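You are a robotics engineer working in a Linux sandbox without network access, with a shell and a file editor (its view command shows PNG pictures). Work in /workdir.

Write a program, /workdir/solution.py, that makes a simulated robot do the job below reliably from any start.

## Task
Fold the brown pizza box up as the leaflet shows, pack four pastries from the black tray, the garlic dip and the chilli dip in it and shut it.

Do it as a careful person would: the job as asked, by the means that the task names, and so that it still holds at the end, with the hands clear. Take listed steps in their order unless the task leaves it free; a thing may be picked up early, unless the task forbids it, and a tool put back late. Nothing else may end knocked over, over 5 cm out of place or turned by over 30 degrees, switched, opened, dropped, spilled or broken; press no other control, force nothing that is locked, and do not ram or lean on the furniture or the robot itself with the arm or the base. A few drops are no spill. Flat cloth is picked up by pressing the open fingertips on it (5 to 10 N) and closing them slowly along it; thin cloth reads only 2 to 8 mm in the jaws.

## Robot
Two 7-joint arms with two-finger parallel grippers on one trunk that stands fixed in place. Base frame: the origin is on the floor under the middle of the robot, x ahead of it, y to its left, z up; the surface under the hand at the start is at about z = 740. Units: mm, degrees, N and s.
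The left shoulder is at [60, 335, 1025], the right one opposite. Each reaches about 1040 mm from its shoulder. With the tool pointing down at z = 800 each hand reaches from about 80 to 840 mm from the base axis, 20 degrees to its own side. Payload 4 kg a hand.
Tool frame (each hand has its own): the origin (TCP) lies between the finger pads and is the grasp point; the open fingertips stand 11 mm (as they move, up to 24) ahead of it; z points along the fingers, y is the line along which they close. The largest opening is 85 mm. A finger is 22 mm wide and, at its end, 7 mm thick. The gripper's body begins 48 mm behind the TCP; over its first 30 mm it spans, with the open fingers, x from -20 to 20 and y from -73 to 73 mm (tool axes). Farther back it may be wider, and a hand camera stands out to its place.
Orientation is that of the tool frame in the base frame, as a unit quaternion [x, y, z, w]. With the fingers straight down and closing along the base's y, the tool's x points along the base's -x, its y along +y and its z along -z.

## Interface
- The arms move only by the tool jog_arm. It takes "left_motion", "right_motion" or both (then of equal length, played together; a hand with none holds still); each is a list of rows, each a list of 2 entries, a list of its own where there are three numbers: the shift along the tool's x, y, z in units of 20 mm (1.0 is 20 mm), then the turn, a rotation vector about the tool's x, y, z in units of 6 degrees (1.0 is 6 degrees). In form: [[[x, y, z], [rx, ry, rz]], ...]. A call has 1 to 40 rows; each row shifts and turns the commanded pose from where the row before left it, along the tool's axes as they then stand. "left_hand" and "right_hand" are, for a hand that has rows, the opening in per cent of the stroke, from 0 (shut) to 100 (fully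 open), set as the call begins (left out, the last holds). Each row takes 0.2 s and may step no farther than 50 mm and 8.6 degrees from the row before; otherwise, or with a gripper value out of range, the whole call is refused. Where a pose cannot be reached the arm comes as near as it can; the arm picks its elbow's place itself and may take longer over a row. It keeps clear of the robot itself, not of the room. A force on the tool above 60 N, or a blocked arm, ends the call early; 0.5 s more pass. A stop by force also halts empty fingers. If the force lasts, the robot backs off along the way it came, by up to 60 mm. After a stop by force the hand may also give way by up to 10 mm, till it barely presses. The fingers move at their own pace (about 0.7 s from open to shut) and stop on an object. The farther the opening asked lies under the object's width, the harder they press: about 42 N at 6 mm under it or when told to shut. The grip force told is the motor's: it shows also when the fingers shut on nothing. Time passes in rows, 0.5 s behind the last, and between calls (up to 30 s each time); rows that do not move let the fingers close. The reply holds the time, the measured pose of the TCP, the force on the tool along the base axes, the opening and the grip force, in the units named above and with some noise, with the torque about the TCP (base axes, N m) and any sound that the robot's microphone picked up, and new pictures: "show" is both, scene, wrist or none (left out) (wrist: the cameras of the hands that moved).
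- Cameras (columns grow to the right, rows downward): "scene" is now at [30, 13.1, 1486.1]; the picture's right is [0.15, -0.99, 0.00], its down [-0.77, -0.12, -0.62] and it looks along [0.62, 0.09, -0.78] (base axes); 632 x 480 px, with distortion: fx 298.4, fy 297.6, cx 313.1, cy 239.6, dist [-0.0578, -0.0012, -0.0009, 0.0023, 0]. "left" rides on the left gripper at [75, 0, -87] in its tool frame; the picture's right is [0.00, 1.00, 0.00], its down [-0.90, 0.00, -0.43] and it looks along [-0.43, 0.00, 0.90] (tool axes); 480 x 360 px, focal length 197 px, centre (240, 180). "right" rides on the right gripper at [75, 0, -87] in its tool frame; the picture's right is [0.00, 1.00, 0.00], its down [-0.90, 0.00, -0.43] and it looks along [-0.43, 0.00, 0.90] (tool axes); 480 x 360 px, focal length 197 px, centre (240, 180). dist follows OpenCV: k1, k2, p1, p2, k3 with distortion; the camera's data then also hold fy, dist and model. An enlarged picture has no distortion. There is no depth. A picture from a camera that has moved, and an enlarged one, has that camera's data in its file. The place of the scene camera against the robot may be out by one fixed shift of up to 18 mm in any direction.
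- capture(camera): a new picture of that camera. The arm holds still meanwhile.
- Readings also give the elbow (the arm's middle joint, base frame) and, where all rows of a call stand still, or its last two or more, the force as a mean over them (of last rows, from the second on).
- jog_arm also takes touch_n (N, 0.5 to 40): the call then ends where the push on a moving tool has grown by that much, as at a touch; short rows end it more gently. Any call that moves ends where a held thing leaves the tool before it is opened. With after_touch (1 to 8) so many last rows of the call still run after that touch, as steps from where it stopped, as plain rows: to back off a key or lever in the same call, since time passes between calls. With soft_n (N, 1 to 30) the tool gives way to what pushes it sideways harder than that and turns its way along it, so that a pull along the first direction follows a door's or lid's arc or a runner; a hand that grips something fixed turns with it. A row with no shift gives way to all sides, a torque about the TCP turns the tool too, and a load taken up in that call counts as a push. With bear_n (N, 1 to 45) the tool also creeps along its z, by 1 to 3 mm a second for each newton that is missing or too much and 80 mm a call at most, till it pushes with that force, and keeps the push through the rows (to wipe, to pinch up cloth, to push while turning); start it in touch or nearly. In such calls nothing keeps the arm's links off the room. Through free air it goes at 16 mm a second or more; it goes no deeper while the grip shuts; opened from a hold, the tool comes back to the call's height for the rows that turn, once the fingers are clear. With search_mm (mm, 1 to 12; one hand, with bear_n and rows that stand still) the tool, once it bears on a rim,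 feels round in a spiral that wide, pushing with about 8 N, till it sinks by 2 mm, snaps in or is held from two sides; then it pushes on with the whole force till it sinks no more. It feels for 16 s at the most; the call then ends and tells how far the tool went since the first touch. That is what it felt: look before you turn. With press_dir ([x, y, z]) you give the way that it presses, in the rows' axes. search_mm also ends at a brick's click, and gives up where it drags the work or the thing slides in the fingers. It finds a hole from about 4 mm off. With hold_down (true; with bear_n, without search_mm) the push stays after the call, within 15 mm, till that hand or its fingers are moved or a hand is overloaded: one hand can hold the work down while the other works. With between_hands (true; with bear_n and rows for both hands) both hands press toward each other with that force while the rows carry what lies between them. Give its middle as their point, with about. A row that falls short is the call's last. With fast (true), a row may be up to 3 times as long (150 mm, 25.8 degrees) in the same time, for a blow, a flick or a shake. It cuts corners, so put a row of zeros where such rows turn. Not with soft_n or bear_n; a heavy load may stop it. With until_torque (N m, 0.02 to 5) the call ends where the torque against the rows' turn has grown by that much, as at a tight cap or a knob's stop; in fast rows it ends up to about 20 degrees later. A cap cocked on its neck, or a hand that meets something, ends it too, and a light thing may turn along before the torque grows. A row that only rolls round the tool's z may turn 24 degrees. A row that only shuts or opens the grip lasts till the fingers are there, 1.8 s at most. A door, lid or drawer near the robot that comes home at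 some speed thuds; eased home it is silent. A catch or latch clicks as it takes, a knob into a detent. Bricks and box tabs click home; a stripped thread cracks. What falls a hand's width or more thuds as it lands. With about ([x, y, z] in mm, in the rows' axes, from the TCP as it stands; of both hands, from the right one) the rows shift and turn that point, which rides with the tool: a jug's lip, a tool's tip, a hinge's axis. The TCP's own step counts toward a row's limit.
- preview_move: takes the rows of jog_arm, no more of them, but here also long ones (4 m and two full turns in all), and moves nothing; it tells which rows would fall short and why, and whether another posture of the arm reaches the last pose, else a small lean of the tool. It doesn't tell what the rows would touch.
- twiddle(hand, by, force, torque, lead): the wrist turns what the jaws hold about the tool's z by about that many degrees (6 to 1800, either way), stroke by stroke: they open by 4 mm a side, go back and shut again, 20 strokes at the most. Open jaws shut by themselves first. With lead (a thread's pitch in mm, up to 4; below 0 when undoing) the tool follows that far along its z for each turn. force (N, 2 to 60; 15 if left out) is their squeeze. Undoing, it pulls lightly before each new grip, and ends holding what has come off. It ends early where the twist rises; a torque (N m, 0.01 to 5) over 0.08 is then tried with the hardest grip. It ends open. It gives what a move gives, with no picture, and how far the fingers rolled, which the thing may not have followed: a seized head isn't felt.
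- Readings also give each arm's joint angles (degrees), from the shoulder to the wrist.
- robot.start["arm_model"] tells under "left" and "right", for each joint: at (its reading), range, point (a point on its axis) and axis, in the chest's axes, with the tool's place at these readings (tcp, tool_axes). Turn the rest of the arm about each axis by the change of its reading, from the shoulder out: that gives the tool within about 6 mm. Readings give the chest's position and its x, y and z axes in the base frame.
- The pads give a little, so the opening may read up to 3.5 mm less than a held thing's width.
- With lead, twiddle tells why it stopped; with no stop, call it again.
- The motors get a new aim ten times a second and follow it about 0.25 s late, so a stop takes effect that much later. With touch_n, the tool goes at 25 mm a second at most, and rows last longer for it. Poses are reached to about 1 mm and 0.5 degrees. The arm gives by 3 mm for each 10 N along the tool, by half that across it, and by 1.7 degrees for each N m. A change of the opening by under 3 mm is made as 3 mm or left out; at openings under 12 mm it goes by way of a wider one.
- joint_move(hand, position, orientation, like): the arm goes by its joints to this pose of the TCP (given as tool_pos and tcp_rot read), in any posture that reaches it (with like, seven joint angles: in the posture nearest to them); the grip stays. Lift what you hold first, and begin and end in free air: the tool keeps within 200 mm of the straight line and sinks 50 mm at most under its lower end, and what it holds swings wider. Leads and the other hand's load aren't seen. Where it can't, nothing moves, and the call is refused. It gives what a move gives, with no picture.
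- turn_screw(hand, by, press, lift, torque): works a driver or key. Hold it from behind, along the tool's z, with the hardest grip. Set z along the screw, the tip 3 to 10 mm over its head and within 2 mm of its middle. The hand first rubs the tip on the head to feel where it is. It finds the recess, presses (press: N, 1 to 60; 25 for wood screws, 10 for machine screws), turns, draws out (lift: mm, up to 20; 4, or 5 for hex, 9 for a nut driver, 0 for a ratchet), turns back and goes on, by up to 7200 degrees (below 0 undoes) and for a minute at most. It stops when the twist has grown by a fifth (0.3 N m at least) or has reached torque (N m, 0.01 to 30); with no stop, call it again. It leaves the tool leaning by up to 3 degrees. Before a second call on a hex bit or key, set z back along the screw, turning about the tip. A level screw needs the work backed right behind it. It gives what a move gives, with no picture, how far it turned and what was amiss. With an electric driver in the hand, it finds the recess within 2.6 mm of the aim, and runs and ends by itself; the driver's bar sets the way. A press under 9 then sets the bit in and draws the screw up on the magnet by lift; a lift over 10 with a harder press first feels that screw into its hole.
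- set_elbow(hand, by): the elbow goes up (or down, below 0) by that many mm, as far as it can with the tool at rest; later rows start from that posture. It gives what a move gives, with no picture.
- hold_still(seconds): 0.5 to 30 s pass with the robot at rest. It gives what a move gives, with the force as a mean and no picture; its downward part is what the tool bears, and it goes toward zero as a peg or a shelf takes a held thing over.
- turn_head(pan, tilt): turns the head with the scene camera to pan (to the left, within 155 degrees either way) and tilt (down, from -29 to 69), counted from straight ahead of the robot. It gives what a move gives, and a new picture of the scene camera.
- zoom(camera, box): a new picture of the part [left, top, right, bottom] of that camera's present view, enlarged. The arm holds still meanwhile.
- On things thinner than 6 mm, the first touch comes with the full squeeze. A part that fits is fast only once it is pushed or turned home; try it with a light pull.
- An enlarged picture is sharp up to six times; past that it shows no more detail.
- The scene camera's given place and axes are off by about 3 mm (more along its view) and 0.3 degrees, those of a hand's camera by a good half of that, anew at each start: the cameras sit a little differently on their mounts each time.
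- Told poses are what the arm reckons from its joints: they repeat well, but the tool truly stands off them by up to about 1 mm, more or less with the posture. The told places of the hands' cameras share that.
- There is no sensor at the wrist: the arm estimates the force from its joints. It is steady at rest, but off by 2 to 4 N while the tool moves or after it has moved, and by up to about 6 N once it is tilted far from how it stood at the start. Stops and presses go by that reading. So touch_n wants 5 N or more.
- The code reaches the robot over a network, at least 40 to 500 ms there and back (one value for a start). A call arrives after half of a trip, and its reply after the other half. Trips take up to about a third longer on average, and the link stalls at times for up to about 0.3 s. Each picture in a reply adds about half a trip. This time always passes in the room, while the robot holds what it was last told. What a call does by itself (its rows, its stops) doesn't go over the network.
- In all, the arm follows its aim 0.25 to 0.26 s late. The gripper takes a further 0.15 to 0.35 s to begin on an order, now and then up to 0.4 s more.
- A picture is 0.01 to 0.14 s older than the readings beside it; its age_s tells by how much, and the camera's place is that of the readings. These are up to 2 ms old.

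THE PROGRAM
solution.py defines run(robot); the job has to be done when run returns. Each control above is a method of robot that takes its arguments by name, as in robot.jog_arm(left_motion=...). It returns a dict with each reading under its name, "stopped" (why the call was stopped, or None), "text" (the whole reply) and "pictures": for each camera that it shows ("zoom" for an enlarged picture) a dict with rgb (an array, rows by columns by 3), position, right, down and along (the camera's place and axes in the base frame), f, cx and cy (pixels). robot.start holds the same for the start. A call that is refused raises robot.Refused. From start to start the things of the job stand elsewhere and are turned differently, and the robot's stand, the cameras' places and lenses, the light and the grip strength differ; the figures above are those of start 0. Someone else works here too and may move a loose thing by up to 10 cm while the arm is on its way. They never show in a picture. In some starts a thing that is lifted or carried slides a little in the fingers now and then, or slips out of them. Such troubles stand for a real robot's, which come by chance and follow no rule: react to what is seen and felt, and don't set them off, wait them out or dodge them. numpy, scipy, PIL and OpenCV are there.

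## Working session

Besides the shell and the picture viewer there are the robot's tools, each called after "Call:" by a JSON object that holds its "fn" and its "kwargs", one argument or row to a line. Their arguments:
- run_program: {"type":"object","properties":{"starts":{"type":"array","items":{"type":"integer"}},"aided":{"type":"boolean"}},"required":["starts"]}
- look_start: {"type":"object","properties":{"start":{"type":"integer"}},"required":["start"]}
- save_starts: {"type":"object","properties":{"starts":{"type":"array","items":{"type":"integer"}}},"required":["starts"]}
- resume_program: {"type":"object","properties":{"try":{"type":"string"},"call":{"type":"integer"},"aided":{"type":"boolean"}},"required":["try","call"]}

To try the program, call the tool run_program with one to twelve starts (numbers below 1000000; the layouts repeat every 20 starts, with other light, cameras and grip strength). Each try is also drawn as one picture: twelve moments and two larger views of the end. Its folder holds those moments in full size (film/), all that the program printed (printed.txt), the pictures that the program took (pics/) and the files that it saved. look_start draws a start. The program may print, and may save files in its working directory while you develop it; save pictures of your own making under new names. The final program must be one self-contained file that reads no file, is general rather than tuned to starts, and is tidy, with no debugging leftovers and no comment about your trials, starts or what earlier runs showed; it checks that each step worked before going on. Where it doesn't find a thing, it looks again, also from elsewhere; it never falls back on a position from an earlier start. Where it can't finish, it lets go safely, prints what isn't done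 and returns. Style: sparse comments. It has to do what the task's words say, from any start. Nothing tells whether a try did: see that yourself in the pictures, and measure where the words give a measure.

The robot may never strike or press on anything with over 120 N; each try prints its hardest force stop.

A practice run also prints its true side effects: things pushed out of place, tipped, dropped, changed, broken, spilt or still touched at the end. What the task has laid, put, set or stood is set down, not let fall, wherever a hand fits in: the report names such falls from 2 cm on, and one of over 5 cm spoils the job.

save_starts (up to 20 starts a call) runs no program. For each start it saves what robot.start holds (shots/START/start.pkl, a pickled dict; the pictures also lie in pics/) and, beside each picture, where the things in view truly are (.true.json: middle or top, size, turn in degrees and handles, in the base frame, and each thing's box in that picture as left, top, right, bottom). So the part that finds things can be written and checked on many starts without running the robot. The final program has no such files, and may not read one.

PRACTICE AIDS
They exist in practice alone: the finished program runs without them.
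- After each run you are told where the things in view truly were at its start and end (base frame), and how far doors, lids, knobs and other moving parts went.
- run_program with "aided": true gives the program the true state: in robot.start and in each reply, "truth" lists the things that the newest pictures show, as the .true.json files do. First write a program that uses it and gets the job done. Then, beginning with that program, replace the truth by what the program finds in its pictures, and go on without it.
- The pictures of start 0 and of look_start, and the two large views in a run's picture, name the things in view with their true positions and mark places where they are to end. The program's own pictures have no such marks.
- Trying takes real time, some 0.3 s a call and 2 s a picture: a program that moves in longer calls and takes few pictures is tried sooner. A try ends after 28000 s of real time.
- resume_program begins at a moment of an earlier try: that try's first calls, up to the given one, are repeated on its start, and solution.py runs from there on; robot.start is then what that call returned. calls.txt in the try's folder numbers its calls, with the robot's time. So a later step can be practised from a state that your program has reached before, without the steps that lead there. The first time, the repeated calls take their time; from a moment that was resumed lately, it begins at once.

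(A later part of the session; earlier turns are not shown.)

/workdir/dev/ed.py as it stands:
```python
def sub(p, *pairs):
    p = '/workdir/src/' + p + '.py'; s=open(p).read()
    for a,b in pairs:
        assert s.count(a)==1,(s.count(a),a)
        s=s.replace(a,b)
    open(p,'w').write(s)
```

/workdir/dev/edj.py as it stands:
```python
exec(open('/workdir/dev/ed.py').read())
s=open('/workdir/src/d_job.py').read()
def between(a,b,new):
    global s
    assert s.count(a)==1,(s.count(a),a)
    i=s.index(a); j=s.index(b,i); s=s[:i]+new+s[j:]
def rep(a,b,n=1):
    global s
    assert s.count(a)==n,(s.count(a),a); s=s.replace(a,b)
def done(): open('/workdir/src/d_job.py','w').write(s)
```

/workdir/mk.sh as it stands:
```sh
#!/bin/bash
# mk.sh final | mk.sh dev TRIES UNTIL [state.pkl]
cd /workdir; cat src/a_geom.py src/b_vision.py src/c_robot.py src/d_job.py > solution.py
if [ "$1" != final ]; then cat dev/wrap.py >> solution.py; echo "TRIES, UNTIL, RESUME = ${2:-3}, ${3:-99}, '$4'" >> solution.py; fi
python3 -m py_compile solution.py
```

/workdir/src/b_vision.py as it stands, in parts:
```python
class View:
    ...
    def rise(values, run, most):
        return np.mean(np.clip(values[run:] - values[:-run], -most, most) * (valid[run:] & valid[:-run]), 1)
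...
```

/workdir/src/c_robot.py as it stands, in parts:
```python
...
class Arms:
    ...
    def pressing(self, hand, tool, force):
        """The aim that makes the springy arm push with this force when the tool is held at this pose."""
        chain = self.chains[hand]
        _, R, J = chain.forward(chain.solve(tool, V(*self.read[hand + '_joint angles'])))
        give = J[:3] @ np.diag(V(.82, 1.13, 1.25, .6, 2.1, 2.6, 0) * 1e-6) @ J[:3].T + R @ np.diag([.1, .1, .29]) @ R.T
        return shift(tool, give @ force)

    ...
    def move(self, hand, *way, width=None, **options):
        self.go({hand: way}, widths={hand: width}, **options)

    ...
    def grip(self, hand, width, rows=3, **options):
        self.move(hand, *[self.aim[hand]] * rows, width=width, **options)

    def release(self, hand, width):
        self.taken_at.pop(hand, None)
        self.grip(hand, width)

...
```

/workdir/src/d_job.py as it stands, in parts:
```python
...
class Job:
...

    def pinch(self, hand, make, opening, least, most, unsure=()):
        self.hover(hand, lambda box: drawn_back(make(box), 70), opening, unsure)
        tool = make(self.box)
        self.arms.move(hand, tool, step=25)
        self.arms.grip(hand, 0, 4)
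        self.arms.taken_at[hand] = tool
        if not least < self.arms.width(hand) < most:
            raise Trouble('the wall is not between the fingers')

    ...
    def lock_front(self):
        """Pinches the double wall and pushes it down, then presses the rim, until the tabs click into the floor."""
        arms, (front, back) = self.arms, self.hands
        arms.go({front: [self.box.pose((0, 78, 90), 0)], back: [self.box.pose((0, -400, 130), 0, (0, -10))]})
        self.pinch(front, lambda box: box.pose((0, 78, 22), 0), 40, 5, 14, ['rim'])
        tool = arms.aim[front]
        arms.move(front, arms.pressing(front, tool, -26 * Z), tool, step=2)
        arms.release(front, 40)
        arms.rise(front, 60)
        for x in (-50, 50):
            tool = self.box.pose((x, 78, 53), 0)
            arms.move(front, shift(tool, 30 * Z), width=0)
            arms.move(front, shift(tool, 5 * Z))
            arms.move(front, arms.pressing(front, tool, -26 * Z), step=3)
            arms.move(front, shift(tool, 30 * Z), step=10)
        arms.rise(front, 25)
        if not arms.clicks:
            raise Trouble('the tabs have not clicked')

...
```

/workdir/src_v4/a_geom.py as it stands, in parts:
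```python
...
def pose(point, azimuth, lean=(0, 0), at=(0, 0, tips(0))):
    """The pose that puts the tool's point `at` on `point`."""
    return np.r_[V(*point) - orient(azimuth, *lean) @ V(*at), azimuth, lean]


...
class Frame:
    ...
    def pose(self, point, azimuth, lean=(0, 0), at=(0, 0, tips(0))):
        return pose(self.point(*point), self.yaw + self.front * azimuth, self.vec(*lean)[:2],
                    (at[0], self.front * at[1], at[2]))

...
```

```bash
cd /workdir && python3 - <<'E'
exec(open('/workdir/dev/edj.py').read())
rep('''    def pinch(self, hand, make, opening, least, most, unsure=()):''','''    def pinch(self, hand, make, opening, least, most, unsure=(), closed=0):''')
rep('''        self.arms.grip(hand, 0, 4)
        self.arms.taken_at''','''        self.arms.grip(hand, closed, 4)
        self.arms.taken_at''')
rep('''"""Pinches the double wall and pushes it down, then presses the rim, until the tabs click into the floor."""''',
    '''"""Strokes the double wall down to start its tabs in their slots, then presses the rim until they click."""''')
rep('''box.pose((0, 78, 22), 0), 40, 5, 14, ['rim'])
        tool = arms.aim[front]
        arms.move(front, arms.pressing(front, tool, -26 * Z), tool, step=2)
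        arms.release(front, 40)
        arms.rise(front, 60)
''','''box.pose((0, 78, 26), 0), 40, 5, 14, ['rim'], closed=6)
        arms.rise(front, -20, step=2)
        arms.rise(front, 6, step=3)
        arms.release(front, 40)
        arms.rise(front, 70)
''')
done()
E
./mk.sh dev 4 99; (python3 dev/dry.py 2>&1 | tail -8)
```

```text
    t0=TT[0]; step(); out.append(f'{TT[0]-t0:.0f}'+(f'{job.box.centre[:2]}' if 'side' in name or 'flap' in name else ''))
              ~~~~^^
  File "<string>", line 1600, in pack
  File "<string>", line 1466, in lift
  File "<string>", line 1462, in holds
  File "<string>", line 549, in alike
  File "<string>", line 549, in <genexpr>
AttributeError: 'NoneType' object has no attribute 'light'
```

```bash
cd /workdir && cat dev/dry.py | cut -c1-170
```

```text
import pickle,glob,json,sys,traceback,collections
exec(''.join(open(f'/workdir/src/{n}.py').read() for n in('a_geom','b_vision','c_robot','d_job')))
np.set_printoptions(precision=0,suppress=True)
def hand_points(P, w):
    R = orient(*P[3:]); a = tips(w); S = []
    for g in (-1, 1):
        S += [(0, g * (w / 2 + 4), a - d, 10) for d in (8, 22, 36)] + [(0, g * (w / 4 + 18), -28, 16), (0, g * (46 + w / 8), -62, 19), (0, g * 25, -62, 20)]
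    S += [(0, 0, -z, 42) for z in (100, 130)] + [(0, 0, -z, 47) for z in (165, 200, 240, 280, 310)] + [(75, 0, -90, 18), (-45, 0, -115, 22), (55, -25, -165, 26), (55, 25,
    S = np.array(S, float)
    return P[:3] + S[:, :3] @ R.T, S[:, 3]
src=''.join(open(f'/workdir/src/{n}.py').read() for n in('a_geom','b_vision','c_robot','d_job')).split('\n')
def where(): 
    f=[f for f in traceback.extract_stack() if f.name in Job.__dict__ and f.name not in('attempt','steps')]
    return '>'.join(f'{x.name}:{x.lineno}' for x in f)
W=collections.defaultdict(dict)
def note(kind,value,limit,s):
    if value<limit: k=(kind,where()); W[k][s]=min(W[k].get(s,1e9),round(value))
class Refused(Exception): pass
for s in map(int,sys.argv[1:] or range(20)):
    d=pickle.load(open(f'/workdir/shots/{s}/start.pkl','rb')); c=dict(d['pictures']['scene']); j=json.load(open(glob.glob(f'/workdir/shots/{s}/**/*scene.json',recursive=T
    K=V((c['f'],0,c['cx']),(0,j.get('fy',c['f']),c['cy']),(0,0,1)); K2=K.copy(); K2[1,1]=c['f']; c['rgb']=cv2.undistort(c['rgb'],K,V(*j['dist']),None,K2); v=View(c)
    T={}
    for f in glob.glob(f'/workdir/shots/{s}/**/*.true.json',recursive=True):
        e=json.load(open(f)); e=e if isinstance(e,list) else e.get('things',e)
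        for t in e: T[t['name']+str(t.get('centre')) if t['name']=='pastry' else t['name']]=t
    b=T['brown pizza box']; fr=1 if abs(b['yaw'])>90 else -1; B=Frame(*b['centre'][:2],wrap(b['yaw']+180*(fr>0)),fr)
    seen=fit(v,B,{},ALL,25,2)[0]; v.correct((np.eye(3),B.centre-seen.centre))
    goods=[(t['name'],V(*t['centre'][:2],t['yaw']*(t['name']=='pastry'),0)) for t in T.values() if t['name'] in KINDS]
    class R: start=d; Refused=Refused
    job=Job(R); A=job.arms; job.box=B; job.edge=table_edge(v)
    edge=job.edge; P=np.stack(np.meshgrid(np.arange(edge-192,edge+600,2.5),span(650,2.5),indexing='ij'),-1); m=np.zeros(P.shape[:2],np.uint8)
    ps=V(*[g[1] for g in goods if g[0]=='pastry']); ds=V(*[g[1] for g in goods if g[0]!='pastry'])
    for pts,size in((ps,(150,65)),(ds,(100,55))):
        u=unit(np.linalg.svd(pts[:,:2]-pts[:,:2].mean(0))[2][0]); q=P-pts[:,:2].mean(0); m|=((abs(q@u)<size[0])&(abs(q@V(-u[1],u[0]))<size[1]))
    foot=edge+375; m|=(P[...,0]>foot)&(abs(P[...,1]-B.centre[1]+40)<260)
    room=object.__new__(Room); room.corner=P[0,0]; room.free=(cv2.distanceTransform(1-m,cv2.DIST_L2,5)-cv2.distanceTransform(m,cv2.DIST_L2,5))*2.5; job.room=room
    wd=dict.fromkeys(HANDS,85.); TT=[0]
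    def swing(h,t): A.aim[h]=t
    A.swing=swing; A.sync=lambda h:None; A.measured=lambda h:A.aim[h]; A.pressing=lambda h,t,f:t; A.squeeze=lambda h:3; A.force=lambda h:0; A.width=lambda h:(3 if wd[h]<1
    rows=collections.defaultdict(list)
    def row(h,t): A.aim[h]=t; rows[h].append(t); return 0
    A.row=row
    def call(control,**kw):
        TT[0]+=kw.get('seconds',.8); A.clicks=2
        for h in HANDS:
            if h+'_hand' in kw: wd[h]=kw[h+'_hand']*.85
        n=max([len(r) for r in rows.values()]+[0]); TT[0]+=.2*n
        for i in range(n):
            Ps={h:rows[h][i] if rows[h] else A.aim[h] for h in HANDS}; pts={h:hand_points(Ps[h],wd[h]) for h in HANDS}
            (p,r),(q,t)=pts.values(); note('hands',(norm(p[:,None]-q)-r[:,None]-t).min(),8,s)
            for h in HANDS:
                if not rows[h]: continue
                p,r=pts[h]; w=wrist_reach(h,Ps[h]); note('far '+h,718-w,0,s); note('close '+h,w-255,0,s)
                note('az '+h,min(135-Ps[h][3]*SIDE[h],205+Ps[h][3]*SIDE[h]),0,s)
                note('robot',(p[:,0]-r-PLATE)[p[:,2]-r<745].min(initial=99),2,s)
                k=(p[:,2]-r<TABLE+223)&(abs(p[:,1]-B.centre[1]+40)<260+r); note('leaflet',((foot+(p[:,2]-TABLE)*.6-p[:,0])*.857-r)[k].min(initial=99),8,s)
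                low=p[:,2]-r<TABLE+12
                if low.any() and 'pack' not in where(): note('tray',min(room.clearance(x[None])-y for x,y in zip(p[low],r[low])),0,s)
                if 'pack' in where() and not any(k in where() for k in('set_down','filled')): note('box',job.room_for(Ps[h],wd[h],34 if h in A.taken_at else 11),4,s)
                if 'pack' not in where(): note('goods',min((np.maximum(norm(p[:,:2]-g[1][:2])-30,p[:,2]-TABLE-29)-r).min() for g in goods) if not job.packed else 99,3,s)
        rows.clear(); return dict(text='',stopped=None)
    A.call=call
    job.locate=lambda unsure=():(note('room',room.clearance(job.box.place(OUTLINE[OUTLINE[:,1]<(85 if job.angle('inner') else 999)])),0,s) if not job.angle('back') else 0
    def ms(side): job.angles[side]=90; job.angles.update({e:(85 if 'ears' in where() else -25) for e in family(side)[1:]})
    job.measure_panel=lambda n:ms(n) if 'side' in n else job.angles.update({n:57 if n=='flap' else 95}); job.measure_lid=lambda:job.angles.update(back=38,floor=38*bool(jo
    def gauge(view,box,angles,ranges,names): return {**angles,**{n:57 if n=='flap' else 90 for n in ranges}}
    job.measure_front=lambda:(job.aside(),job.angles.update(front=52,rim=56,inner=32))
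    left=list(goods); cur=[0]
    def seek(kind):
        i=min((i for i,g in enumerate(left) if g[0]==kind),key=lambda i:norm(left[i][1][:2]-job.box.centre[:2])); cur[0]=left.pop(i)[1]; return cur[0]
    job.looks=lambda kind:[[seek(kind)]]; job.outside=lambda *a:[cur[0]]; job.wrist_view=lambda h:None
    def find(kind,view,xs,ys,fallen=False): return [V(xs.mean(),ys.mean(),0,0)] if len(xs)<200 else [g for k,g in left if k==kind and norm(g[:2]-cur[0][:2])<130]
    for h in HANDS: A.aim[h]=V(min(B.centre[0],560),B.centre[1]-70+130*SIDE[h],1050,-180*SIDE[h]*(h==job.edge_hands(B)[1]),0,0)
    out=[]
    for name,step in job.steps()[1:]:
        t0=TT[0]; step(); out.append(f'{TT[0]-t0:.0f}'+(f'{job.box.centre[:2]}' if 'side' in name or 'flap' in name else ''))
    print(s,'edge',edge,' '.join(out),'total',round(TT[0]))
for (kind,w),v in sorted(W.items()): print(kind,w,'n',len(v),sorted(v.items(),key=lambda x:x[1])[:3])
```

```bash
cd /workdir && sed -i 's/job.wrist_view=lambda h:None/job.wrist_view=lambda h:None; job.holds=lambda h:True/' dev/dry.py && (python3 dev/dry.py 2>&1 | grep -v "^[0-9]* edge" | cut -c1-170 | tail -30); rm -rf src_v5; cp -r src src_v5; du -sh runs; df -h /workdir | tail -1
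```

```text
close right lay_on_lid:1325>start_crease:1302 n 1 [(9, -12)]
close right lay_on_lid:1325>start_crease:1305 n 1 [(9, -9)]
goods front_wall:1187>raise_front:1156>lift_front:1136 n 1 [(4, 2)]
room far_side:1001>slide_to_edge:980 n 3 [(14, -22), (0, -15), (7, -5)]
3.3G	runs
/dev/vda        252G  4.8G   77G   6% /
```

```bash
cd /workdir && ./mk.sh dev 4 99 && rm -rf runs/0[0-4]*/pics
```

```text
(no output)
```

Call:
{"fn": "run_program", "kwargs": {
  "starts": [230,231,232,233,234,235,236,237,238,239,223,229],
  "aided": true
}}

```text
start 230: the program ran to its end; ended at 975 s after 410 calls; force stops 0; side effects: none; picture: runs/080_start230/film.png
truly, at the start (base frame, mm): brown pizza box middle [476.0, 64.0, 741.0], turned -176.0 degrees; pastry middle [526.0, 404.0, 755.0], turned -58.0 degrees; brown pizza box inside top [476.0, 62.0, 743.0], turned -176.0 degrees; pastry middle [584.0, 440.0, 755.0], turned -55.0 degrees; pastry middle [468.0, 369.0, 755.0], turned -61.0 degrees; pastry middle [410.0, 333.0, 755.0], turned -64.0 degrees; garlic dip middle [479.0, -394.0, 756.0], turned 71.0 degrees; chilli dip middle [564.0, -424.0, 756.0], turned 71.0 degrees; brown pizza box back wall middle [484.0, -43.0, 741.0], turned to -0.0 degrees (shut 90.0, open 0.0); brown pizza box lid middle [492.0, -145.0, 741.0], turned to 0.0 degrees (shut 90.0, open 0.0); brown pizza box right back ear middle [358.0, -53.0, 741.0], turned to 0.0 degrees (shut 90.0, open 0.0); brown pizza box right lid wing middle [376.0, -157.0, 741.0], turned to 0.0 degrees (shut 90.0, open 0.0); brown pizza box right side middle [349.0, 54.0, 741.0], turned to 0.0 degrees (shut 90.0, open 0.0); brown pizza box left back ear middle [611.0, -33.0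, 741.0], turned to 0.0 degrees (shut 90.0, open 0.0); brown pizza box left lid wing middle [609.0, -139.0, 741.0], turned to 0.0 degrees (shut 90.0, open 0.0); brown pizza box inner wall middle [464.0, 228.0, 741.0], turned to -0.0 degrees (shut 90.0, open 0.0)
truly, at the end (base frame, mm): brown pizza box middle [481.0, 58.0, 741.0], turned -180.0 degrees; pastry middle [425.0, 26.0, 754.0], turned 0.0 degrees; brown pizza box inside top [481.0, 56.0, 743.0], turned -180.0 degrees; pastry middle [428.0, 84.0, 754.0], turned -91.0 degrees; pastry middle [479.0, 87.0, 754.0], turned -89.0 degrees; pastry middle [531.0, 82.0, 754.0], turned 90.0 degrees; white tray middle [521.0, -409.0, 745.0], turned 71.0 degrees; brown pizza box wall top middle [481.0, 137.0, 793.0], turned to 88.0 degrees (shut 90.0, open 0.0); brown pizza box front wall middle [481.0, 140.0, 767.0], turned to 89.4 degrees (shut 90.0, open 0.0); brown pizza box inner wall middle [481.0, 133.0, 768.0], turned to 91.2 degrees (shut 90.0, open 0.0); brown pizza box lid flap middle [481.0, 128.0, 766.0], turned to 85.5 degrees (shut 90.0, open 0.0); black tray middle [497.0, 386.0, 745.0], turned -59.0 degrees; brown pizza box lid middle [481.0, 51.0, 790.0], turned to 94.3 degrees (shut 90.0, open 0.0); brown pizza box left lid wing middle [576.0, 54.0, 770.0], turned to 96.4 degrees (shut 90.0, open 0.0); brown pizza box left side middle [583.0, 59.0, 767.0], turned to 89.6 degrees (shut 90.0, open 0.0); brown pizza box right lid wing middle [386.0, 53.0, 770.0], turned to 95.4 degrees (shut 90.0, open 0.0)
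truly, parts that move: brown pizza box back wall turns from 90 (shut) to 0 (open) degrees: -0 at the start, -0 to 90.9 on the way, 87.7 at the end; brown pizza box lid turns from 90 (shut) to 0 (open) degrees: 0 at the start, -0.7 to 94.3 on the way, 94.3 at the end; brown pizza box right back ear turns from 90 (shut) to 0 (open) degrees: 0 at the start, -63.6 to 147.2 on the way, 89.5 at the end; brown pizza box right lid wing turns from 90 (shut) to 0 (open) degrees: 0 at the start, -0.1 to 161.1 on the way, 95.4 at the end; brown pizza box right side turns from 90 (shut) to 0 (open) degrees: 0 at the start, 0 to 156.5 on the way, 89.5 at the end; brown pizza box left back ear turns from 90 (shut) to 0 (open) degrees: 0 at the start, -61.9 to 148.4 on the way, 89.5 at the end; brown pizza box left lid wing turns from 90 (shut) to 0 (open) degrees: 0 at the start, 0 to 162.9 on the way, 96.4 at the end; brown pizza box inner wall turns from 90 (shut) to 0 (open) degrees: -0 at the start, -0 to 108.8 on the way, 91.2 at the end
TROUBLE #121 the front wall has not taken its creases ['front_wall:1187', 'raise_front:1179']
DONE 974.7

start 231: the program ran to its end; ended at 869 s after 392 calls; force stops 0; side effects: none; picture: runs/080_start231/film.png
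truly, at the start (base frame, mm): brown pizza box middle [572.0, -33.0, 741.0], turned -180.0 degrees; pastry middle [529.0, 268.0, 755.0], turned -83.0 degrees; brown pizza box inside top [572.0, -35.0, 743.0], turned -180.0 degrees; pastry middle [729.0, 308.0, 755.0], turned -74.0 degrees; pastry middle [595.0, 281.0, 755.0], turned -80.0 degrees; pastry middle [662.0, 295.0, 755.0], turned -77.0 degrees; garlic dip middle [500.0, -458.0, 756.0], turned 68.0 degrees; chilli dip middle [584.0, -491.0, 756.0], turned 68.0 degrees; brown pizza box inner wall middle [571.0, 132.0, 741.0], turned to -0.0 degrees (shut 90.0, open 0.0); brown pizza box wall top middle [571.0, 103.0, 741.0], turned to -0.0 degrees (shut 90.0, open 0.0); black tray middle [629.0, 288.0, 745.0], turned -78.0 degrees; brown pizza box right front ear middle [444.0, 74.0, 741.0], turned to -0.0 degrees (shut 90.0, open 0.0); brown pizza box back wall middle [573.0, -140.0, 741.0], turned to -0.0 degrees (shut 90.0, open 0.0); brown pizza box right back ear middle [446.0, -141.0, 741.0], turned to 0.0 degrees (shut 90.0, open 0.0); brown pizza box right lid wing middle [457.0, -246.0, 741.0], turned to 0.0 degrees (shut 90.0, open 0.0); brown pizza box lid middle [574.0, -242.0, 741.0], turned to 0.0 degrees (shut 90.0, open 0.0)
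truly, at the end (base frame, mm): brown pizza box middle [550.0, -26.0, 741.0], turned -179.0 degrees; pastry middle [492.0, -60.0, 754.0], turned 1.0 degrees; brown pizza box inside top [550.0, -28.0, 743.0], turned -179.0 degrees; pastry middle [496.0, -1.0, 754.0], turned -89.0 degrees; pastry middle [548.0, 2.0, 754.0], turned -90.0 degrees; pastry middle [598.0, 2.0, 754.0], turned -88.0 degrees; white tray middle [542.0, -474.0, 745.0], turned 68.0 degrees; brown pizza box wall top middle [549.0, 52.0, 793.0], turned to 86.6 degrees (shut 90.0, open 0.0); brown pizza box front wall middle [549.0, 56.0, 767.0], turned to 89.4 degrees (shut 90.0, open 0.0); brown pizza box inner wall middle [549.0, 48.0, 768.0], turned to 92.5 degrees (shut 90.0, open 0.0); brown pizza box lid flap middle [550.0, 45.0, 765.0], turned to 87.7 degrees (shut 90.0, open 0.0); black tray middle [629.0, 288.0, 745.0], turned -78.0 degrees; brown pizza box lid middle [550.0, -31.0, 789.0], turned to 92.5 degrees (shut 90.0, open 0.0); brown pizza box right lid wing middle [455.0, -30.0, 769.0], turned to 95.3 degrees (shut 90.0, open 0.0); brown pizza box right side middle [449.0, -27.0, 767.0], turned to 89.8 degrees (shut 90.0, open 0.0); brown pizza box left lid wing middle [645.0, -28.0, 770.0], turned to 97.7 degrees (shut 90.0, open 0.0)
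truly, parts that move: brown pizza box inner wall turns from 90 (shut) to 0 (open) degrees: -0 at the start, -0 to 109.4 on the way, 92.5 at the end; brown pizza box wall top turns from 90 (shut) to 0 (open) degrees: -0 at the start, -0.3 to 97.5 on the way, 86.6 at the end; brown pizza box right front ear turns from 90 (shut) to 0 (open) degrees: -0 at the start, -60.6 to 127.5 on the way, 89.6 at the end; brown pizza box back wall turns from 90 (shut) to 0 (open) degrees: -0 at the start, -0 to 90.7 on the way, 90 at the end; brown pizza box right back ear turns from 90 (shut) to 0 (open) degrees: 0 at the start, -60.6 to 149.6 on the way, 89.6 at the end; brown pizza box right lid wing turns from 90 (shut) to 0 (open) degrees: 0 at the start, -0.1 to 162.4 on the way, 95.3 at the end; brown pizza box lid turns from 90 (shut) to 0 (open) degrees: 0 at the start, -1.9 to 92.5 on the way, 92.5 at the end; brown pizza box right side turns from 90 (shut) to 0 (open) degrees: 0 at the start, 0 to 155.3 on the way, 89.8 at the end
TROUBLE #267 the pastry has not come up ['pack:1600', 'lift:1468']
DONE 868.6

start 232: the program ran to its end; ended at 857 s after 387 calls; force stops 0; side effects: none; picture: runs/080_start232/film.png
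truly, at the start (base frame, mm): brown pizza box middle [496.0, 86.0, 741.0], turned 179.0 degrees; pastry middle [583.0, 374.0, 755.0], turned 37.0 degrees; brown pizza box inside top [496.0, 84.0, 743.0], turned 179.0 degrees; pastry middle [448.0, 527.0, 755.0], turned 46.0 degrees; pastry middle [493.0, 476.0, 755.0], turned 43.0 degrees; pastry middle [538.0, 425.0, 755.0], turned 40.0 degrees; garlic dip middle [502.0, -336.0, 756.0], turned 24.0 degrees; chilli dip middle [539.0, -417.0, 756.0], turned 24.0 degrees; black tray middle [516.0, 450.0, 745.0], turned 42.0 degrees; brown pizza box lid middle [493.0, -123.0, 741.0], turned to 0.0 degrees (shut 90.0, open 0.0); brown pizza box back wall middle [495.0, -21.0, 741.0], turned to -0.0 degrees (shut 90.0, open 0.0); brown pizza box right lid wing middle [376.0, -124.0, 741.0], turned to 0.0 degrees (shut 90.0, open 0.0); brown pizza box right back ear middle [368.0, -19.0, 741.0], turned to 0.0 degrees (shut 90.0, open 0.0); brown pizza box inner wall middle [499.0, 251.0, 741.0], turned to -0.0 degrees (shut 90.0, open 0.0); brown pizza box lid flap middle [491.0, -221.0, 741.0], turned to 0.0 degrees (shut 90.0, open 0.0); brown pizza box wall top middle [499.0, 222.0, 741.0], turned to -0.0 degrees (shut 90.0, open 0.0)
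truly, at the end (base frame, mm): brown pizza box middle [504.0, 127.0, 741.0], turned 180.0 degrees; pastry middle [447.0, 98.0, 754.0], turned 0.0 degrees; brown pizza box inside top [504.0, 126.0, 743.0], turned 180.0 degrees; pastry middle [450.0, 156.0, 754.0], turned 90.0 degrees; pastry middle [502.0, 155.0, 754.0], turned 90.0 degrees; pastry middle [553.0, 155.0, 754.0], turned 91.0 degrees; brown pizza box wall top middle [504.0, 206.0, 793.0], turned to 83.7 degrees (shut 90.0, open 0.0); brown pizza box front wall middle [504.0, 209.0, 767.0], turned to 89.5 degrees (shut 90.0, open 0.0); white tray middle [521.0, -377.0, 745.0], turned 24.0 degrees; brown pizza box inner wall middle [504.0, 202.0, 768.0], turned to 95.5 degrees (shut 90.0, open 0.0); black tray middle [516.0, 450.0, 745.0], turned 42.0 degrees; brown pizza box lid flap middle [504.0, 197.0, 765.0], turned to 85.0 degrees (shut 90.0, open 0.0); brown pizza box lid middle [504.0, 120.0, 789.0], turned to 94.8 degrees (shut 90.0, open 0.0); brown pizza box left side middle [605.0, 127.0, 767.0], turned to 89.7 degrees (shut 90.0, open 0.0); brown pizza box left lid wing middle [598.0, 122.0, 770.0], turned to 97.2 degrees (shut 90.0, open 0.0); brown pizza box right side middle [402.0, 128.0, 767.0], turned to 89.7 degrees (shut 90.0, open 0.0)
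truly, parts that move: brown pizza box lid turns from 90 (shut) to 0 (open) degrees: 0 at the start, -1.8 to 94.8 on the way, 94.8 at the end; brown pizza box back wall turns from 90 (shut) to 0 (open) degrees: -0 at the start, -0 to 91 on the way, 87.7 at the end; brown pizza box right lid wing turns from 90 (shut) to 0 (open) degrees: 0 at the start, 0 to 160.9 on the way, 95.2 at the end; brown pizza box right back ear turns from 90 (shut) to 0 (open) degrees: 0 at the start, -63.4 to 147.5 on the way, 89.5 at the end; brown pizza box inner wall turns from 90 (shut) to 0 (open) degrees: -0 at the start, -0 to 110 on the way, 95.5 at the end; brown pizza box lid flap turns from 90 (shut) to 0 (open) degrees: 0 at the start, 0 to 117.5 on the way, 85 at the end; brown pizza box wall top turns from 90 (shut) to 0 (open) degrees: -0 at the start, -0.2 to 93.2 on the way, 83.7 at the end; brown pizza box left lid wing turns from 90 (shut) to 0 (open) degrees: 0 at the start, -0.4 to 164.3 on the way, 97.2 at the end
DONE 856.6

start 233: the program ran to its end; ended at 920 s after 429 calls; force stops 0; side effects: none; picture: runs/080_start233/film.png
truly, at the start (base frame, mm): brown pizza box middle [447.0, -62.0, 741.0], turned 163.0 degrees; pastry middle [597.0, 275.0, 755.0], turned 93.0 degrees; brown pizza box inside top [446.0, -63.0, 743.0], turned 163.0 degrees; pastry middle [664.0, 282.0, 755.0], turned 90.0 degrees; pastry middle [461.0, 263.0, 755.0], turned 99.0 degrees; pastry middle [529.0, 269.0, 755.0], turned 96.0 degrees; garlic dip middle [526.0, -519.0, 756.0], turned -115.0 degrees; chilli dip middle [444.0, -482.0, 756.0], turned -115.0 degrees; brown pizza box left back ear middle [536.0, -201.0, 741.0], turned to 0.0 degrees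 (shut 90.0, open 0.0); brown pizza box back wall middle [415.0, -164.0, 741.0], turned to -0.0 degrees (shut 90.0, open 0.0); brown pizza box left side middle [568.0, -99.0, 741.0], turned to 0.0 degrees (shut 90.0, open 0.0); brown pizza box left lid wing middle [495.0, -299.0, 741.0], turned to 0.0 degrees (shut 90.0, open 0.0); brown pizza box lid middle [385.0, -262.0, 741.0], turned to -0.0 degrees (shut 90.0, open 0.0); brown pizza box left front ear middle [600.0, 3.0, 741.0], turned to -0.0 degrees (shut 90.0, open 0.0); brown pizza box inner wall middle [496.0, 95.0, 741.0], turned to -0.0 degrees (shut 90.0, open 0.0); brown pizza box right back ear middle [294.0, -126.0, 741.0], turned to 0.0 degrees (shut 90.0, open 0.0)
truly, at the end (base frame, mm): brown pizza box middle [485.0, -42.0, 741.0], turned -179.0 degrees; pastry middle [430.0, -73.0, 754.0], turned 180.0 degrees; brown pizza box inside top [485.0, -43.0, 743.0], turned -179.0 degrees; pastry middle [432.0, -14.0, 754.0], turned 90.0 degrees; pastry middle [482.0, -11.0, 754.0], turned 89.0 degrees; pastry middle [535.0, -12.0, 754.0], turned 90.0 degrees; white tray middle [485.0, -501.0, 745.0], turned -115.0 degrees; brown pizza box wall top middle [484.0, 37.0, 793.0], turned to 86.6 degrees (shut 90.0, open 0.0); brown pizza box front wall middle [484.0, 40.0, 767.0], turned to 89.4 degrees (shut 90.0, open 0.0); brown pizza box inner wall middle [484.0, 33.0, 768.0], turned to 92.6 degrees (shut 90.0, open 0.0); brown pizza box lid flap middle [485.0, 29.0, 766.0], turned to 85.3 degrees (shut 90.0, open 0.0); black tray middle [563.0, 272.0, 745.0], turned 95.0 degrees; brown pizza box lid middle [485.0, -49.0, 790.0], turned to 94.4 degrees (shut 90.0, open 0.0); brown pizza box left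 lid wing middle [580.0, -45.0, 770.0], turned to 97.5 degrees (shut 90.0, open 0.0); brown pizza box left side middle [587.0, -41.0, 767.0], turned to 89.6 degrees (shut 90.0, open 0.0); brown pizza box right lid wing middle [391.0, -47.0, 770.0], turned to 98.1 degrees (shut 90.0, open 0.0)
truly, parts that move: brown pizza box left back ear turns from 90 (shut) to 0 (open) degrees: 0 at the start, -64.2 to 149.2 on the way, 89.5 at the end; brown pizza box back wall turns from 90 (shut) to 0 (open) degrees: -0 at the start, -0 to 90.8 on the way, 87.7 at the end; brown pizza box left side turns from 90 (shut) to 0 (open) degrees: 0 at the start, 0 to 156.4 on the way, 89.6 at the end; brown pizza box left lid wing turns from 90 (shut) to 0 (open) degrees: 0 at the start, -0.1 to 164.8 on the way, 97.5 at the end; brown pizza box lid turns from 90 (shut) to 0 (open) degrees: -0 at the start, -1 to 94.4 on the way, 94.4 at the end; brown pizza box left front ear turns from 90 (shut) to 0 (open) degrees: -0 at the start, -64.2 to 123.7 on the way, 89.6 at the end; brown pizza box inner wall turns from 90 (shut) to 0 (open) degrees: -0 at the start, -0 to 109.1 on the way, 92.6 at the end; brown pizza box right back ear turns from 90 (shut) to 0 (open) degrees: 0 at the start, -59.5 to 148.1 on the way, 89.5 at the end
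TROUBLE #129 the front wall has not taken its creases ['front_wall:1187', 'raise_front:1179']
TROUBLE #183 a pose was out of reach ['lock_front:1217', 'release:702', 'grip:698']
DONE 919.9

start 234: the program ran to its end; ended at 390 s after 178 calls; force stops 0; side effects: none; picture: runs/080_start234/film.png
truly, at the start (base frame, mm): brown pizza box middle [533.0, -49.0, 741.0], turned 174.0 degrees; pastry middle [421.0, 268.0, 755.0], turned -98.0 degrees; brown pizza box inside top [533.0, -51.0, 743.0], turned 174.0 degrees; pastry middle [556.0, 261.0, 755.0], turned -92.0 degrees; pastry middle [624.0, 258.0, 755.0], turned -89.0 degrees; pastry middle [489.0, 265.0, 755.0], turned -95.0 degrees; garlic dip middle [495.0, -494.0, 756.0], turned -39.0 degrees; chilli dip middle [438.0, -564.0, 756.0], turned -39.0 degrees; brown pizza box inner wall middle [551.0, 115.0, 741.0], turned to -0.0 degrees (shut 90.0, open 0.0); black tray middle [522.0, 263.0, 745.0], turned -93.0 degrees; brown pizza box wall top middle [548.0, 86.0, 741.0], turned to -0.0 degrees (shut 90.0, open 0.0); brown pizza box front wall middle [545.0, 58.0, 741.0], turned to -0.0 degrees (shut 90.0, open 0.0); brown pizza box right front ear middle [419.0, 72.0, 741.0], turned to -0.0 degrees (shut 90.0, open 0.0); brown pizza box left front ear middle [671.0, 44.0, 741.0], turned to -0.0 degrees (shut 90.0, open 0.0); brown pizza box lid middle [510.0, -257.0, 741.0], turned to 0.0 degrees (shut 90.0, open 0.0); brown pizza box right side middle [407.0, -35.0, 741.0], turned to 0.0 degrees (shut 90.0, open 0.0)
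truly, at the end (base frame, mm): brown pizza box middle [488.0, -63.0, 741.0], turned -179.0 degrees; pastry middle [421.0, 268.0, 755.0], turned -98.0 degrees; brown pizza box inside top [488.0, -64.0, 743.0], turned -179.0 degrees; pastry middle [556.0, 261.0, 755.0], turned -92.0 degrees; pastry middle [624.0, 258.0, 755.0], turned -89.0 degrees; pastry middle [489.0, 265.0, 755.0], turned -95.0 degrees; garlic dip middle [495.0, -494.0, 756.0], turned -39.0 degrees; chilli dip middle [438.0, -564.0, 756.0], turned -39.0 degrees; brown pizza box wall top middle [487.0, 16.0, 793.0], turned to 81.4 degrees (shut 90.0, open 0.0); brown pizza box inner wall middle [487.0, 12.0, 768.0], turned to 97.7 degrees (shut 90.0, open 0.0); brown pizza box front wall middle [487.0, 19.0, 767.0], turned to 89.5 degrees (shut 90.0, open 0.0); brown pizza box right front ear middle [415.0, 15.0, 767.0], turned to 89.6 degrees (shut 90.0, open 0.0); brown pizza box left front ear middle [559.0, 17.0, 767.0], turned to 89.6 degrees (shut 90.0, open 0.0); brown pizza box right side middle [386.0, -64.0, 767.0], turned to 89.7 degrees (shut 90.0, open 0.0); brown pizza box left side middle [590.0, -61.0, 767.0], turned to 89.8 degrees (shut 90.0, open 0.0); white tray middle [467.0, -529.0, 745.0], turned -39.0 degrees
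truly, parts that move: brown pizza box inner wall turns from 90 (shut) to 0 (open) degrees: -0 at the start, -0 to 109.7 on the way, 97.7 at the end; brown pizza box wall top turns from 90 (shut) to 0 (open) degrees: -0 at the start, -0 to 97.4 on the way, 81.4 at the end; brown pizza box front wall turns from 90 (shut) to 0 (open) degrees: -0 at the start, -1.9 to 91.5 on the way, 89.5 at the end; brown pizza box right front ear turns from 90 (shut) to 0 (open) degrees: -0 at the start, -55.6 to 125.1 on the way, 89.6 at the end; brown pizza box left front ear turns from 90 (shut) to 0 (open) degrees: -0 at the start, -64.6 to 127.8 on the way, 89.6 at the end; brown pizza box lid turns from 90 (shut) to 0 (open) degrees: 0 at the start, -0.6 to 0 on the way, -0.5 at the end; brown pizza box right side turns from 90 (shut) to 0 (open) degrees: 0 at the start, 0 to 153.8 on the way, 89.7 at the end; brown pizza box lid flap turns from 90 (shut) to 0 (open) degrees: 0 at the start, 0 to 0.2 on the way, 0.2 at the end
TROUBLE #150 a pose was out of reach ['lock_front:1217', 'release:702', 'grip:698']
TROUBLE #159 a pose was out of reach ['lock_front:1217', 'release:702', 'grip:698']
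TROUBLE #168 a pose was out of reach ['lock_front:1217', 'release:702', 'grip:698']
TROUBLE #177 a pose was out of reach ['lock_front:1217', 'release:702', 'grip:698']
FAILED lock the tabs a pose was out of reach

start 235: the program ran to its end; ended at 413 s after 174 calls; force stops 0; side effects: none; picture: runs/080_start235/film.png
truly, at the start (base frame, mm): brown pizza box middle [512.0, -27.0, 741.0], turned 177.0 degrees; pastry middle [474.0, 405.0, 755.0], turned 62.0 degrees; brown pizza box inside top [512.0, -29.0, 743.0], turned 177.0 degrees; pastry middle [589.0, 333.0, 755.0], turned 56.0 degrees; pastry middle [531.0, 369.0, 755.0], turned 59.0 degrees; pastry middle [646.0, 296.0, 755.0], turned 53.0 degrees; garlic dip middle [611.0, -423.0, 756.0], turned 48.0 degrees; chilli dip middle [678.0, -483.0, 756.0], turned 48.0 degrees; black tray middle [560.0, 351.0, 745.0], turned 58.0 degrees; brown pizza box inner wall middle [522.0, 137.0, 741.0], turned to -0.0 degrees (shut 90.0, open 0.0); brown pizza box right back ear middle [379.0, -126.0, 741.0], turned to 0.0 degrees (shut 90.0, open 0.0); brown pizza box right lid wing middle [383.0, -232.0, 741.0], turned to 0.0 degrees (shut 90.0, open 0.0); brown pizza box back wall middle [506.0, -134.0, 741.0], turned to -0.0 degrees (shut 90.0, open 0.0); brown pizza box lid middle [500.0, -236.0, 741.0], turned to 0.0 degrees (shut 90.0, open 0.0); brown pizza box wall top middle [520.0, 109.0, 741.0], turned to -0.0 degrees (shut 90.0, open 0.0); brown pizza box front wall middle [519.0, 80.0, 741.0], turned to -0.0 degrees (shut 90.0, open 0.0)
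truly, at the end (base frame, mm): brown pizza box middle [511.0, -36.0, 741.0], turned 180.0 degrees; pastry middle [474.0, 405.0, 755.0], turned 62.0 degrees; brown pizza box inside top [511.0, -38.0, 743.0], turned 180.0 degrees; pastry middle [589.0, 333.0, 755.0], turned 56.0 degrees; pastry middle [531.0, 369.0, 755.0], turned 59.0 degrees; pastry middle [646.0, 296.0, 755.0], turned 53.0 degrees; garlic dip middle [611.0, -423.0, 756.0], turned 48.0 degrees; chilli dip middle [678.0, -483.0, 756.0], turned 48.0 degrees; brown pizza box wall top middle [512.0, 42.0, 793.0], turned to 81.5 degrees (shut 90.0, open 0.0); brown pizza box inner wall middle [512.0, 38.0, 768.0], turned to 97.6 degrees (shut 90.0, open 0.0); brown pizza box front wall middle [512.0, 46.0, 767.0], turned to 89.5 degrees (shut 90.0, open 0.0); brown pizza box left front ear middle [584.0, 42.0, 767.0], turned to 89.6 degrees (shut 90.0, open 0.0); brown pizza box right front ear middle [439.0, 42.0, 767.0], turned to 89.6 degrees (shut 90.0, open 0.0); brown pizza box left side middle [613.0, -37.0, 767.0], turned to 89.8 degrees (shut 90.0, open 0.0); brown pizza box right side middle [410.0, -36.0, 767.0], turned to 89.8 degrees (shut 90.0, open 0.0); brown pizza box lid flap middle [510.0, -343.0, 742.0], turned to 0.2 degrees (shut 90.0, open 0.0)
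truly, parts that move: brown pizza box inner wall turns from 90 (shut) to 0 (open) degrees: -0 at the start, -0 to 109.8 on the way, 97.6 at the end; brown pizza box right back ear turns from 90 (shut) to 0 (open) degrees: 0 at the start, -62.7 to 150 on the way, 85.8 at the end; brown pizza box right lid wing turns from 90 (shut) to 0 (open) degrees: 0 at the start, 0 to 1.4 on the way, 1.4 at the end; brown pizza box back wall turns from 90 (shut) to 0 (open) degrees: -0 at the start, -0 to 15.3 on the way, 1.6 at the end; brown pizza box lid turns from 90 (shut) to 0 (open) degrees: 0 at the start, -0.6 to 0 on the way, -0.5 at the end; brown pizza box wall top turns from 90 (shut) to 0 (open) degrees: -0 at the start, -0 to 97.4 on the way, 81.5 at the end; brown pizza box front wall turns from 90 (shut) to 0 (open) degrees: -0 at the start, -1.9 to 92 on the way, 89.5 at the end; brown pizza box right side turns from 90 (shut) to 0 (open) degrees: 0 at the start, 0 to 156 on the way, 89.8 at the end
TROUBLE #146 a pose was out of reach ['lock_front:1217', 'release:702', 'grip:698']
TROUBLE #155 a pose was out of reach ['lock_front:1217', 'release:702', 'grip:698']
TROUBLE #164 a pose was out of reach ['lock_front:1217', 'release:702', 'grip:698']
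TROUBLE #173 a pose was out of reach ['lock_front:1217', 'release:702', 'grip:698']
FAILED lock the tabs a pose was out of reach

start 236: the program ran to its end; ended at 909 s after 376 calls; force stops 0; side effects: none; picture: runs/080_start236/film.png
truly, at the start (base frame, mm): brown pizza box middle [566.0, 49.0, 741.0], turned 146.0 degrees; pastry middle [598.0, 335.0, 755.0], turned -103.0 degrees; brown pizza box inside top [565.0, 48.0, 743.0], turned 146.0 degrees; pastry middle [664.0, 319.0, 755.0], turned -100.0 degrees; pastry middle [532.0, 351.0, 755.0], turned -106.0 degrees; pastry middle [466.0, 368.0, 755.0], turned -109.0 degrees; garlic dip middle [638.0, -383.0, 756.0], turned 58.0 degrees; chilli dip middle [714.0, -431.0, 756.0], turned 58.0 degrees; brown pizza box left lid wing middle [543.0, -192.0, 741.0], turned to 0.0 degrees (shut 90.0, open 0.0); brown pizza box lid middle [448.0, -124.0, 741.0], turned to -0.0 degrees (shut 90.0, open 0.0); brown pizza box lid flap middle [393.0, -204.0, 741.0], turned to 0.0 degrees (shut 90.0, open 0.0); brown pizza box left back ear middle [611.0, -111.0, 741.0], turned to 0.0 degrees (shut 90.0, open 0.0); brown pizza box back wall middle [506.0, -40.0, 741.0], turned to -0.0 degrees (shut 90.0, open 0.0); brown pizza box right front ear middle [522.0, 209.0, 741.0], turned to -0.0 degrees (shut 90.0, open 0.0); brown pizza box right lid wing middle [350.0, -61.0, 741.0], turned to 0.0 degrees (shut 90.0, open 0.0); brown pizza box right side middle [461.0, 121.0, 741.0], turned to 0.0 degrees (shut 90.0, open 0.0)
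truly, at the end (base frame, mm): brown pizza box middle [556.0, 45.0, 741.0], turned 179.0 degrees; pastry middle [499.0, 15.0, 754.0], turned 178.0 degrees; brown pizza box inside top [556.0, 43.0, 743.0], turned 179.0 degrees; pastry middle [503.0, 73.0, 754.0], turned -91.0 degrees; pastry middle [555.0, 74.0, 754.0], turned -91.0 degrees; pastry middle [605.0, 72.0, 754.0], turned -91.0 degrees; brown pizza box wall top middle [557.0, 123.0, 793.0], turned to 86.6 degrees (shut 90.0, open 0.0); black tray middle [565.0, 343.0, 745.0], turned -104.0 degrees; brown pizza box front wall middle [557.0, 127.0, 767.0], turned to 89.4 degrees (shut 90.0, open 0.0); brown pizza box inner wall middle [557.0, 120.0, 768.0], turned to 92.6 degrees (shut 90.0, open 0.0); brown pizza box lid flap middle [557.0, 116.0, 766.0], turned to 88.1 degrees (shut 90.0, open 0.0); white tray middle [676.0, -407.0, 745.0], turned 58.0 degrees; brown pizza box lid middle [556.0, 40.0, 790.0], turned to 92.1 degrees (shut 90.0, open 0.0); brown pizza box left lid wing middle [650.0, 42.0, 770.0], turned to 98.7 degrees (shut 90.0, open 0.0); brown pizza box right lid wing middle [461.0, 43.0, 770.0], turned to 96.2 degrees (shut 90.0, open 0.0); brown pizza box right side middle [454.0, 46.0, 767.0], turned to 89.8 degrees (shut 90.0, open 0.0)
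truly, parts that move: brown pizza box left lid wing turns from 90 (shut) to 0 (open) degrees: 0 at the start, 0 to 166.1 on the way, 98.7 at the end; brown pizza box lid turns from 90 (shut) to 0 (open) degrees: -0 at the start, -1.2 to 92.1 on the way, 92.1 at the end; brown pizza box lid flap turns from 90 (shut) to 0 (open) degrees: 0 at the start, 0 to 119.6 on the way, 88.1 at the end; brown pizza box left back ear turns from 90 (shut) to 0 (open) degrees: 0 at the start, -39 to 146 on the way, 89.6 at the end; brown pizza box back wall turns from 90 (shut) to 0 (open) degrees: -0 at the start, -0 to 90.9 on the way, 90 at the end; brown pizza box right front ear turns from 90 (shut) to 0 (open) degrees: -0 at the start, -64.3 to 128.6 on the way, 89.6 at the end; brown pizza box right lid wing turns from 90 (shut) to 0 (open) degrees: 0 at the start, -0.3 to 162 on the way, 96.2 at the end; brown pizza box right side turns from 90 (shut) to 0 (open) degrees: 0 at the start, 0 to 156.4 on the way, 89.8 at the end
DONE 908.3

start 237: the program ran to its end; ended at 527 s after 229 calls; force stops 0; side effects: none; picture: runs/080_start237/film.png
truly, at the start (base frame, mm): brown pizza box middle [500.0, -62.0, 741.0], turned 155.0 degrees; pastry middle [539.0, 266.0, 755.0], turned -81.0 degrees; brown pizza box inside top [499.0, -63.0, 743.0], turned 155.0 degrees; pastry middle [738.0, 314.0, 755.0], turned -72.0 degrees; pastry middle [672.0, 298.0, 755.0], turned -75.0 degrees; pastry middle [606.0, 282.0, 755.0], turned -78.0 degrees; garlic dip middle [602.0, -491.0, 756.0], turned 109.0 degrees; chilli dip middle [687.0, -462.0, 756.0], turned 109.0 degrees; black tray middle [639.0, 290.0, 745.0], turned -76.0 degrees; brown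 pizza box back wall middle [455.0, -159.0, 741.0], turned to -0.0 degrees (shut 90.0, open 0.0); brown pizza box left back ear middle [571.0, -212.0, 741.0], turned to 0.0 degrees (shut 90.0, open 0.0); brown pizza box left lid wing middle [517.0, -304.0, 741.0], turned to 0.0 degrees (shut 90.0, open 0.0); brown pizza box lid middle [413.0, -252.0, 741.0], turned to -0.0 degrees (shut 90.0, open 0.0); brown pizza box inner wall middle [569.0, 88.0, 741.0], turned to -0.0 degrees (shut 90.0, open 0.0); brown pizza box left side middle [616.0, -115.0, 741.0], turned to 0.0 degrees (shut 90.0, open 0.0); brown pizza box wall top middle [557.0, 62.0, 741.0], turned to -0.0 degrees (shut 90.0, open 0.0)
truly, at the end (base frame, mm): brown pizza box middle [508.0, -60.0, 741.0], turned 180.0 degrees; pastry middle [539.0, 266.0, 755.0], turned -81.0 degrees; brown pizza box inside top [508.0, -62.0, 743.0], turned 180.0 degrees; pastry middle [738.0, 314.0, 755.0], turned -72.0 degrees; pastry middle [672.0, 298.0, 755.0], turned -75.0 degrees; pastry middle [606.0, 282.0, 755.0], turned -78.0 degrees; garlic dip middle [602.0, -491.0, 756.0], turned 109.0 degrees; chilli dip middle [687.0, -462.0, 756.0], turned 109.0 degrees; brown pizza box wall top middle [508.0, 18.0, 793.0], turned to 82.0 degrees (shut 90.0, open 0.0); brown pizza box inner wall middle [508.0, 15.0, 768.0], turned to 97.1 degrees (shut 90.0, open 0.0); brown pizza box front wall middle [508.0, 22.0, 767.0], turned to 89.5 degrees (shut 90.0, open 0.0); brown pizza box right front ear middle [436.0, 18.0, 767.0], turned to 89.6 degrees (shut 90.0, open 0.0); brown pizza box left front ear middle [581.0, 18.0, 767.0], turned to 89.6 degrees (shut 90.0, open 0.0); brown pizza box right side middle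 [407.0, -60.0, 767.0], turned to 89.9 degrees (shut 90.0, open 0.0); brown pizza box left side middle [610.0, -60.0, 767.0], turned to 89.9 degrees (shut 90.0, open 0.0); brown pizza box lid flap middle [508.0, -367.0, 742.0], turned to 0.2 degrees (shut 90.0, open 0.0)
truly, parts that move: brown pizza box back wall turns from 90 (shut) to 0 (open) degrees: -0 at the start, -0 to 15.3 on the way, 1.4 at the end; brown pizza box left back ear turns from 90 (shut) to 0 (open) degrees: 0 at the start, -67.2 to 151.9 on the way, 86.7 at the end; brown pizza box left lid wing turns from 90 (shut) to 0 (open) degrees: 0 at the start, 0 to 0.1 on the way, 0.1 at the end; brown pizza box lid turns from 90 (shut) to 0 (open) degrees: -0 at the start, -0.7 to -0 on the way, -0.6 at the end; brown pizza box inner wall turns from 90 (shut) to 0 (open) degrees: -0 at the start, -0 to 108.8 on the way, 97.1 at the end; brown pizza box left side turns from 90 (shut) to 0 (open) degrees: 0 at the start, 0 to 157.4 on the way, 89.9 at the end; brown pizza box wall top turns from 90 (shut) to 0 (open) degrees: -0 at the start, -0.2 to 97.6 on the way, 82 at the end; brown pizza box lid flap turns from 90 (shut) to 0 (open) degrees: 0 at the start, 0 to 0.2 on the way, 0.2 at the end
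TROUBLE #136 the front wall has not taken its creases ['front_wall:1187', 'raise_front:1179']
TROUBLE #158 the front wall has not taken its creases ['front_wall:1187', 'raise_front:1179']
TROUBLE #200 a pose was out of reach ['lock_front:1217', 'release:702', 'grip:698']
TROUBLE #209 a pose was out of reach ['lock_front:1217', 'release:702', 'grip:698']
TROUBLE #219 a pose was out of reach ['lock_front:1217', 'release:702', 'grip:698']
TROUBLE #228 a pose was out of reach ['lock_front:1217', 'release:702', 'grip:698']
FAILED lock the tabs a pose was out of reach

start 238: the program ran to its end; ended at 390 s after 169 calls; force stops 0; side effects: none; picture: runs/080_start238/film.png
truly, at the start (base frame, mm): brown pizza box middle [454.0, -78.0, 741.0], turned -5.0 degrees; pastry middle [417.0, 380.0, 755.0], turned 108.0 degrees; brown pizza box inside top [454.0, -76.0, 743.0], turned -5.0 degrees; pastry middle [615.0, 429.0, 755.0], turned 99.0 degrees; pastry middle [549.0, 412.0, 755.0], turned 102.0 degrees; pastry middle [483.0, 396.0, 755.0], turned 105.0 degrees; garlic dip middle [447.0, -390.0, 756.0], turned 115.0 degrees; chilli dip middle [529.0, -352.0, 756.0], turned 115.0 degrees; brown pizza box lid flap middle [482.0, 228.0, 741.0], turned to 0.0 degrees (shut 90.0, open 0.0); black tray middle [516.0, 404.0, 745.0], turned 104.0 degrees; brown pizza box back wall middle [464.0, 29.0, 741.0], turned to -0.0 degrees (shut 90.0, open 0.0); brown pizza box front wall middle [444.0, -185.0, 741.0], turned to -0.0 degrees (shut 90.0, open 0.0); brown pizza box left side middle [327.0, -66.0, 741.0], turned to 0.0 degrees (shut 90.0, open 0.0); brown pizza box right side middle [580.0, -90.0, 741.0], turned to 0.0 degrees (shut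 90.0, open 0.0); brown pizza box lid middle [473.0, 131.0, 741.0], turned to 0.0 degrees (shut 90.0, open 0.0); brown pizza box wall top middle [441.0, -213.0, 741.0], turned to -0.0 degrees (shut 90.0, open 0.0)
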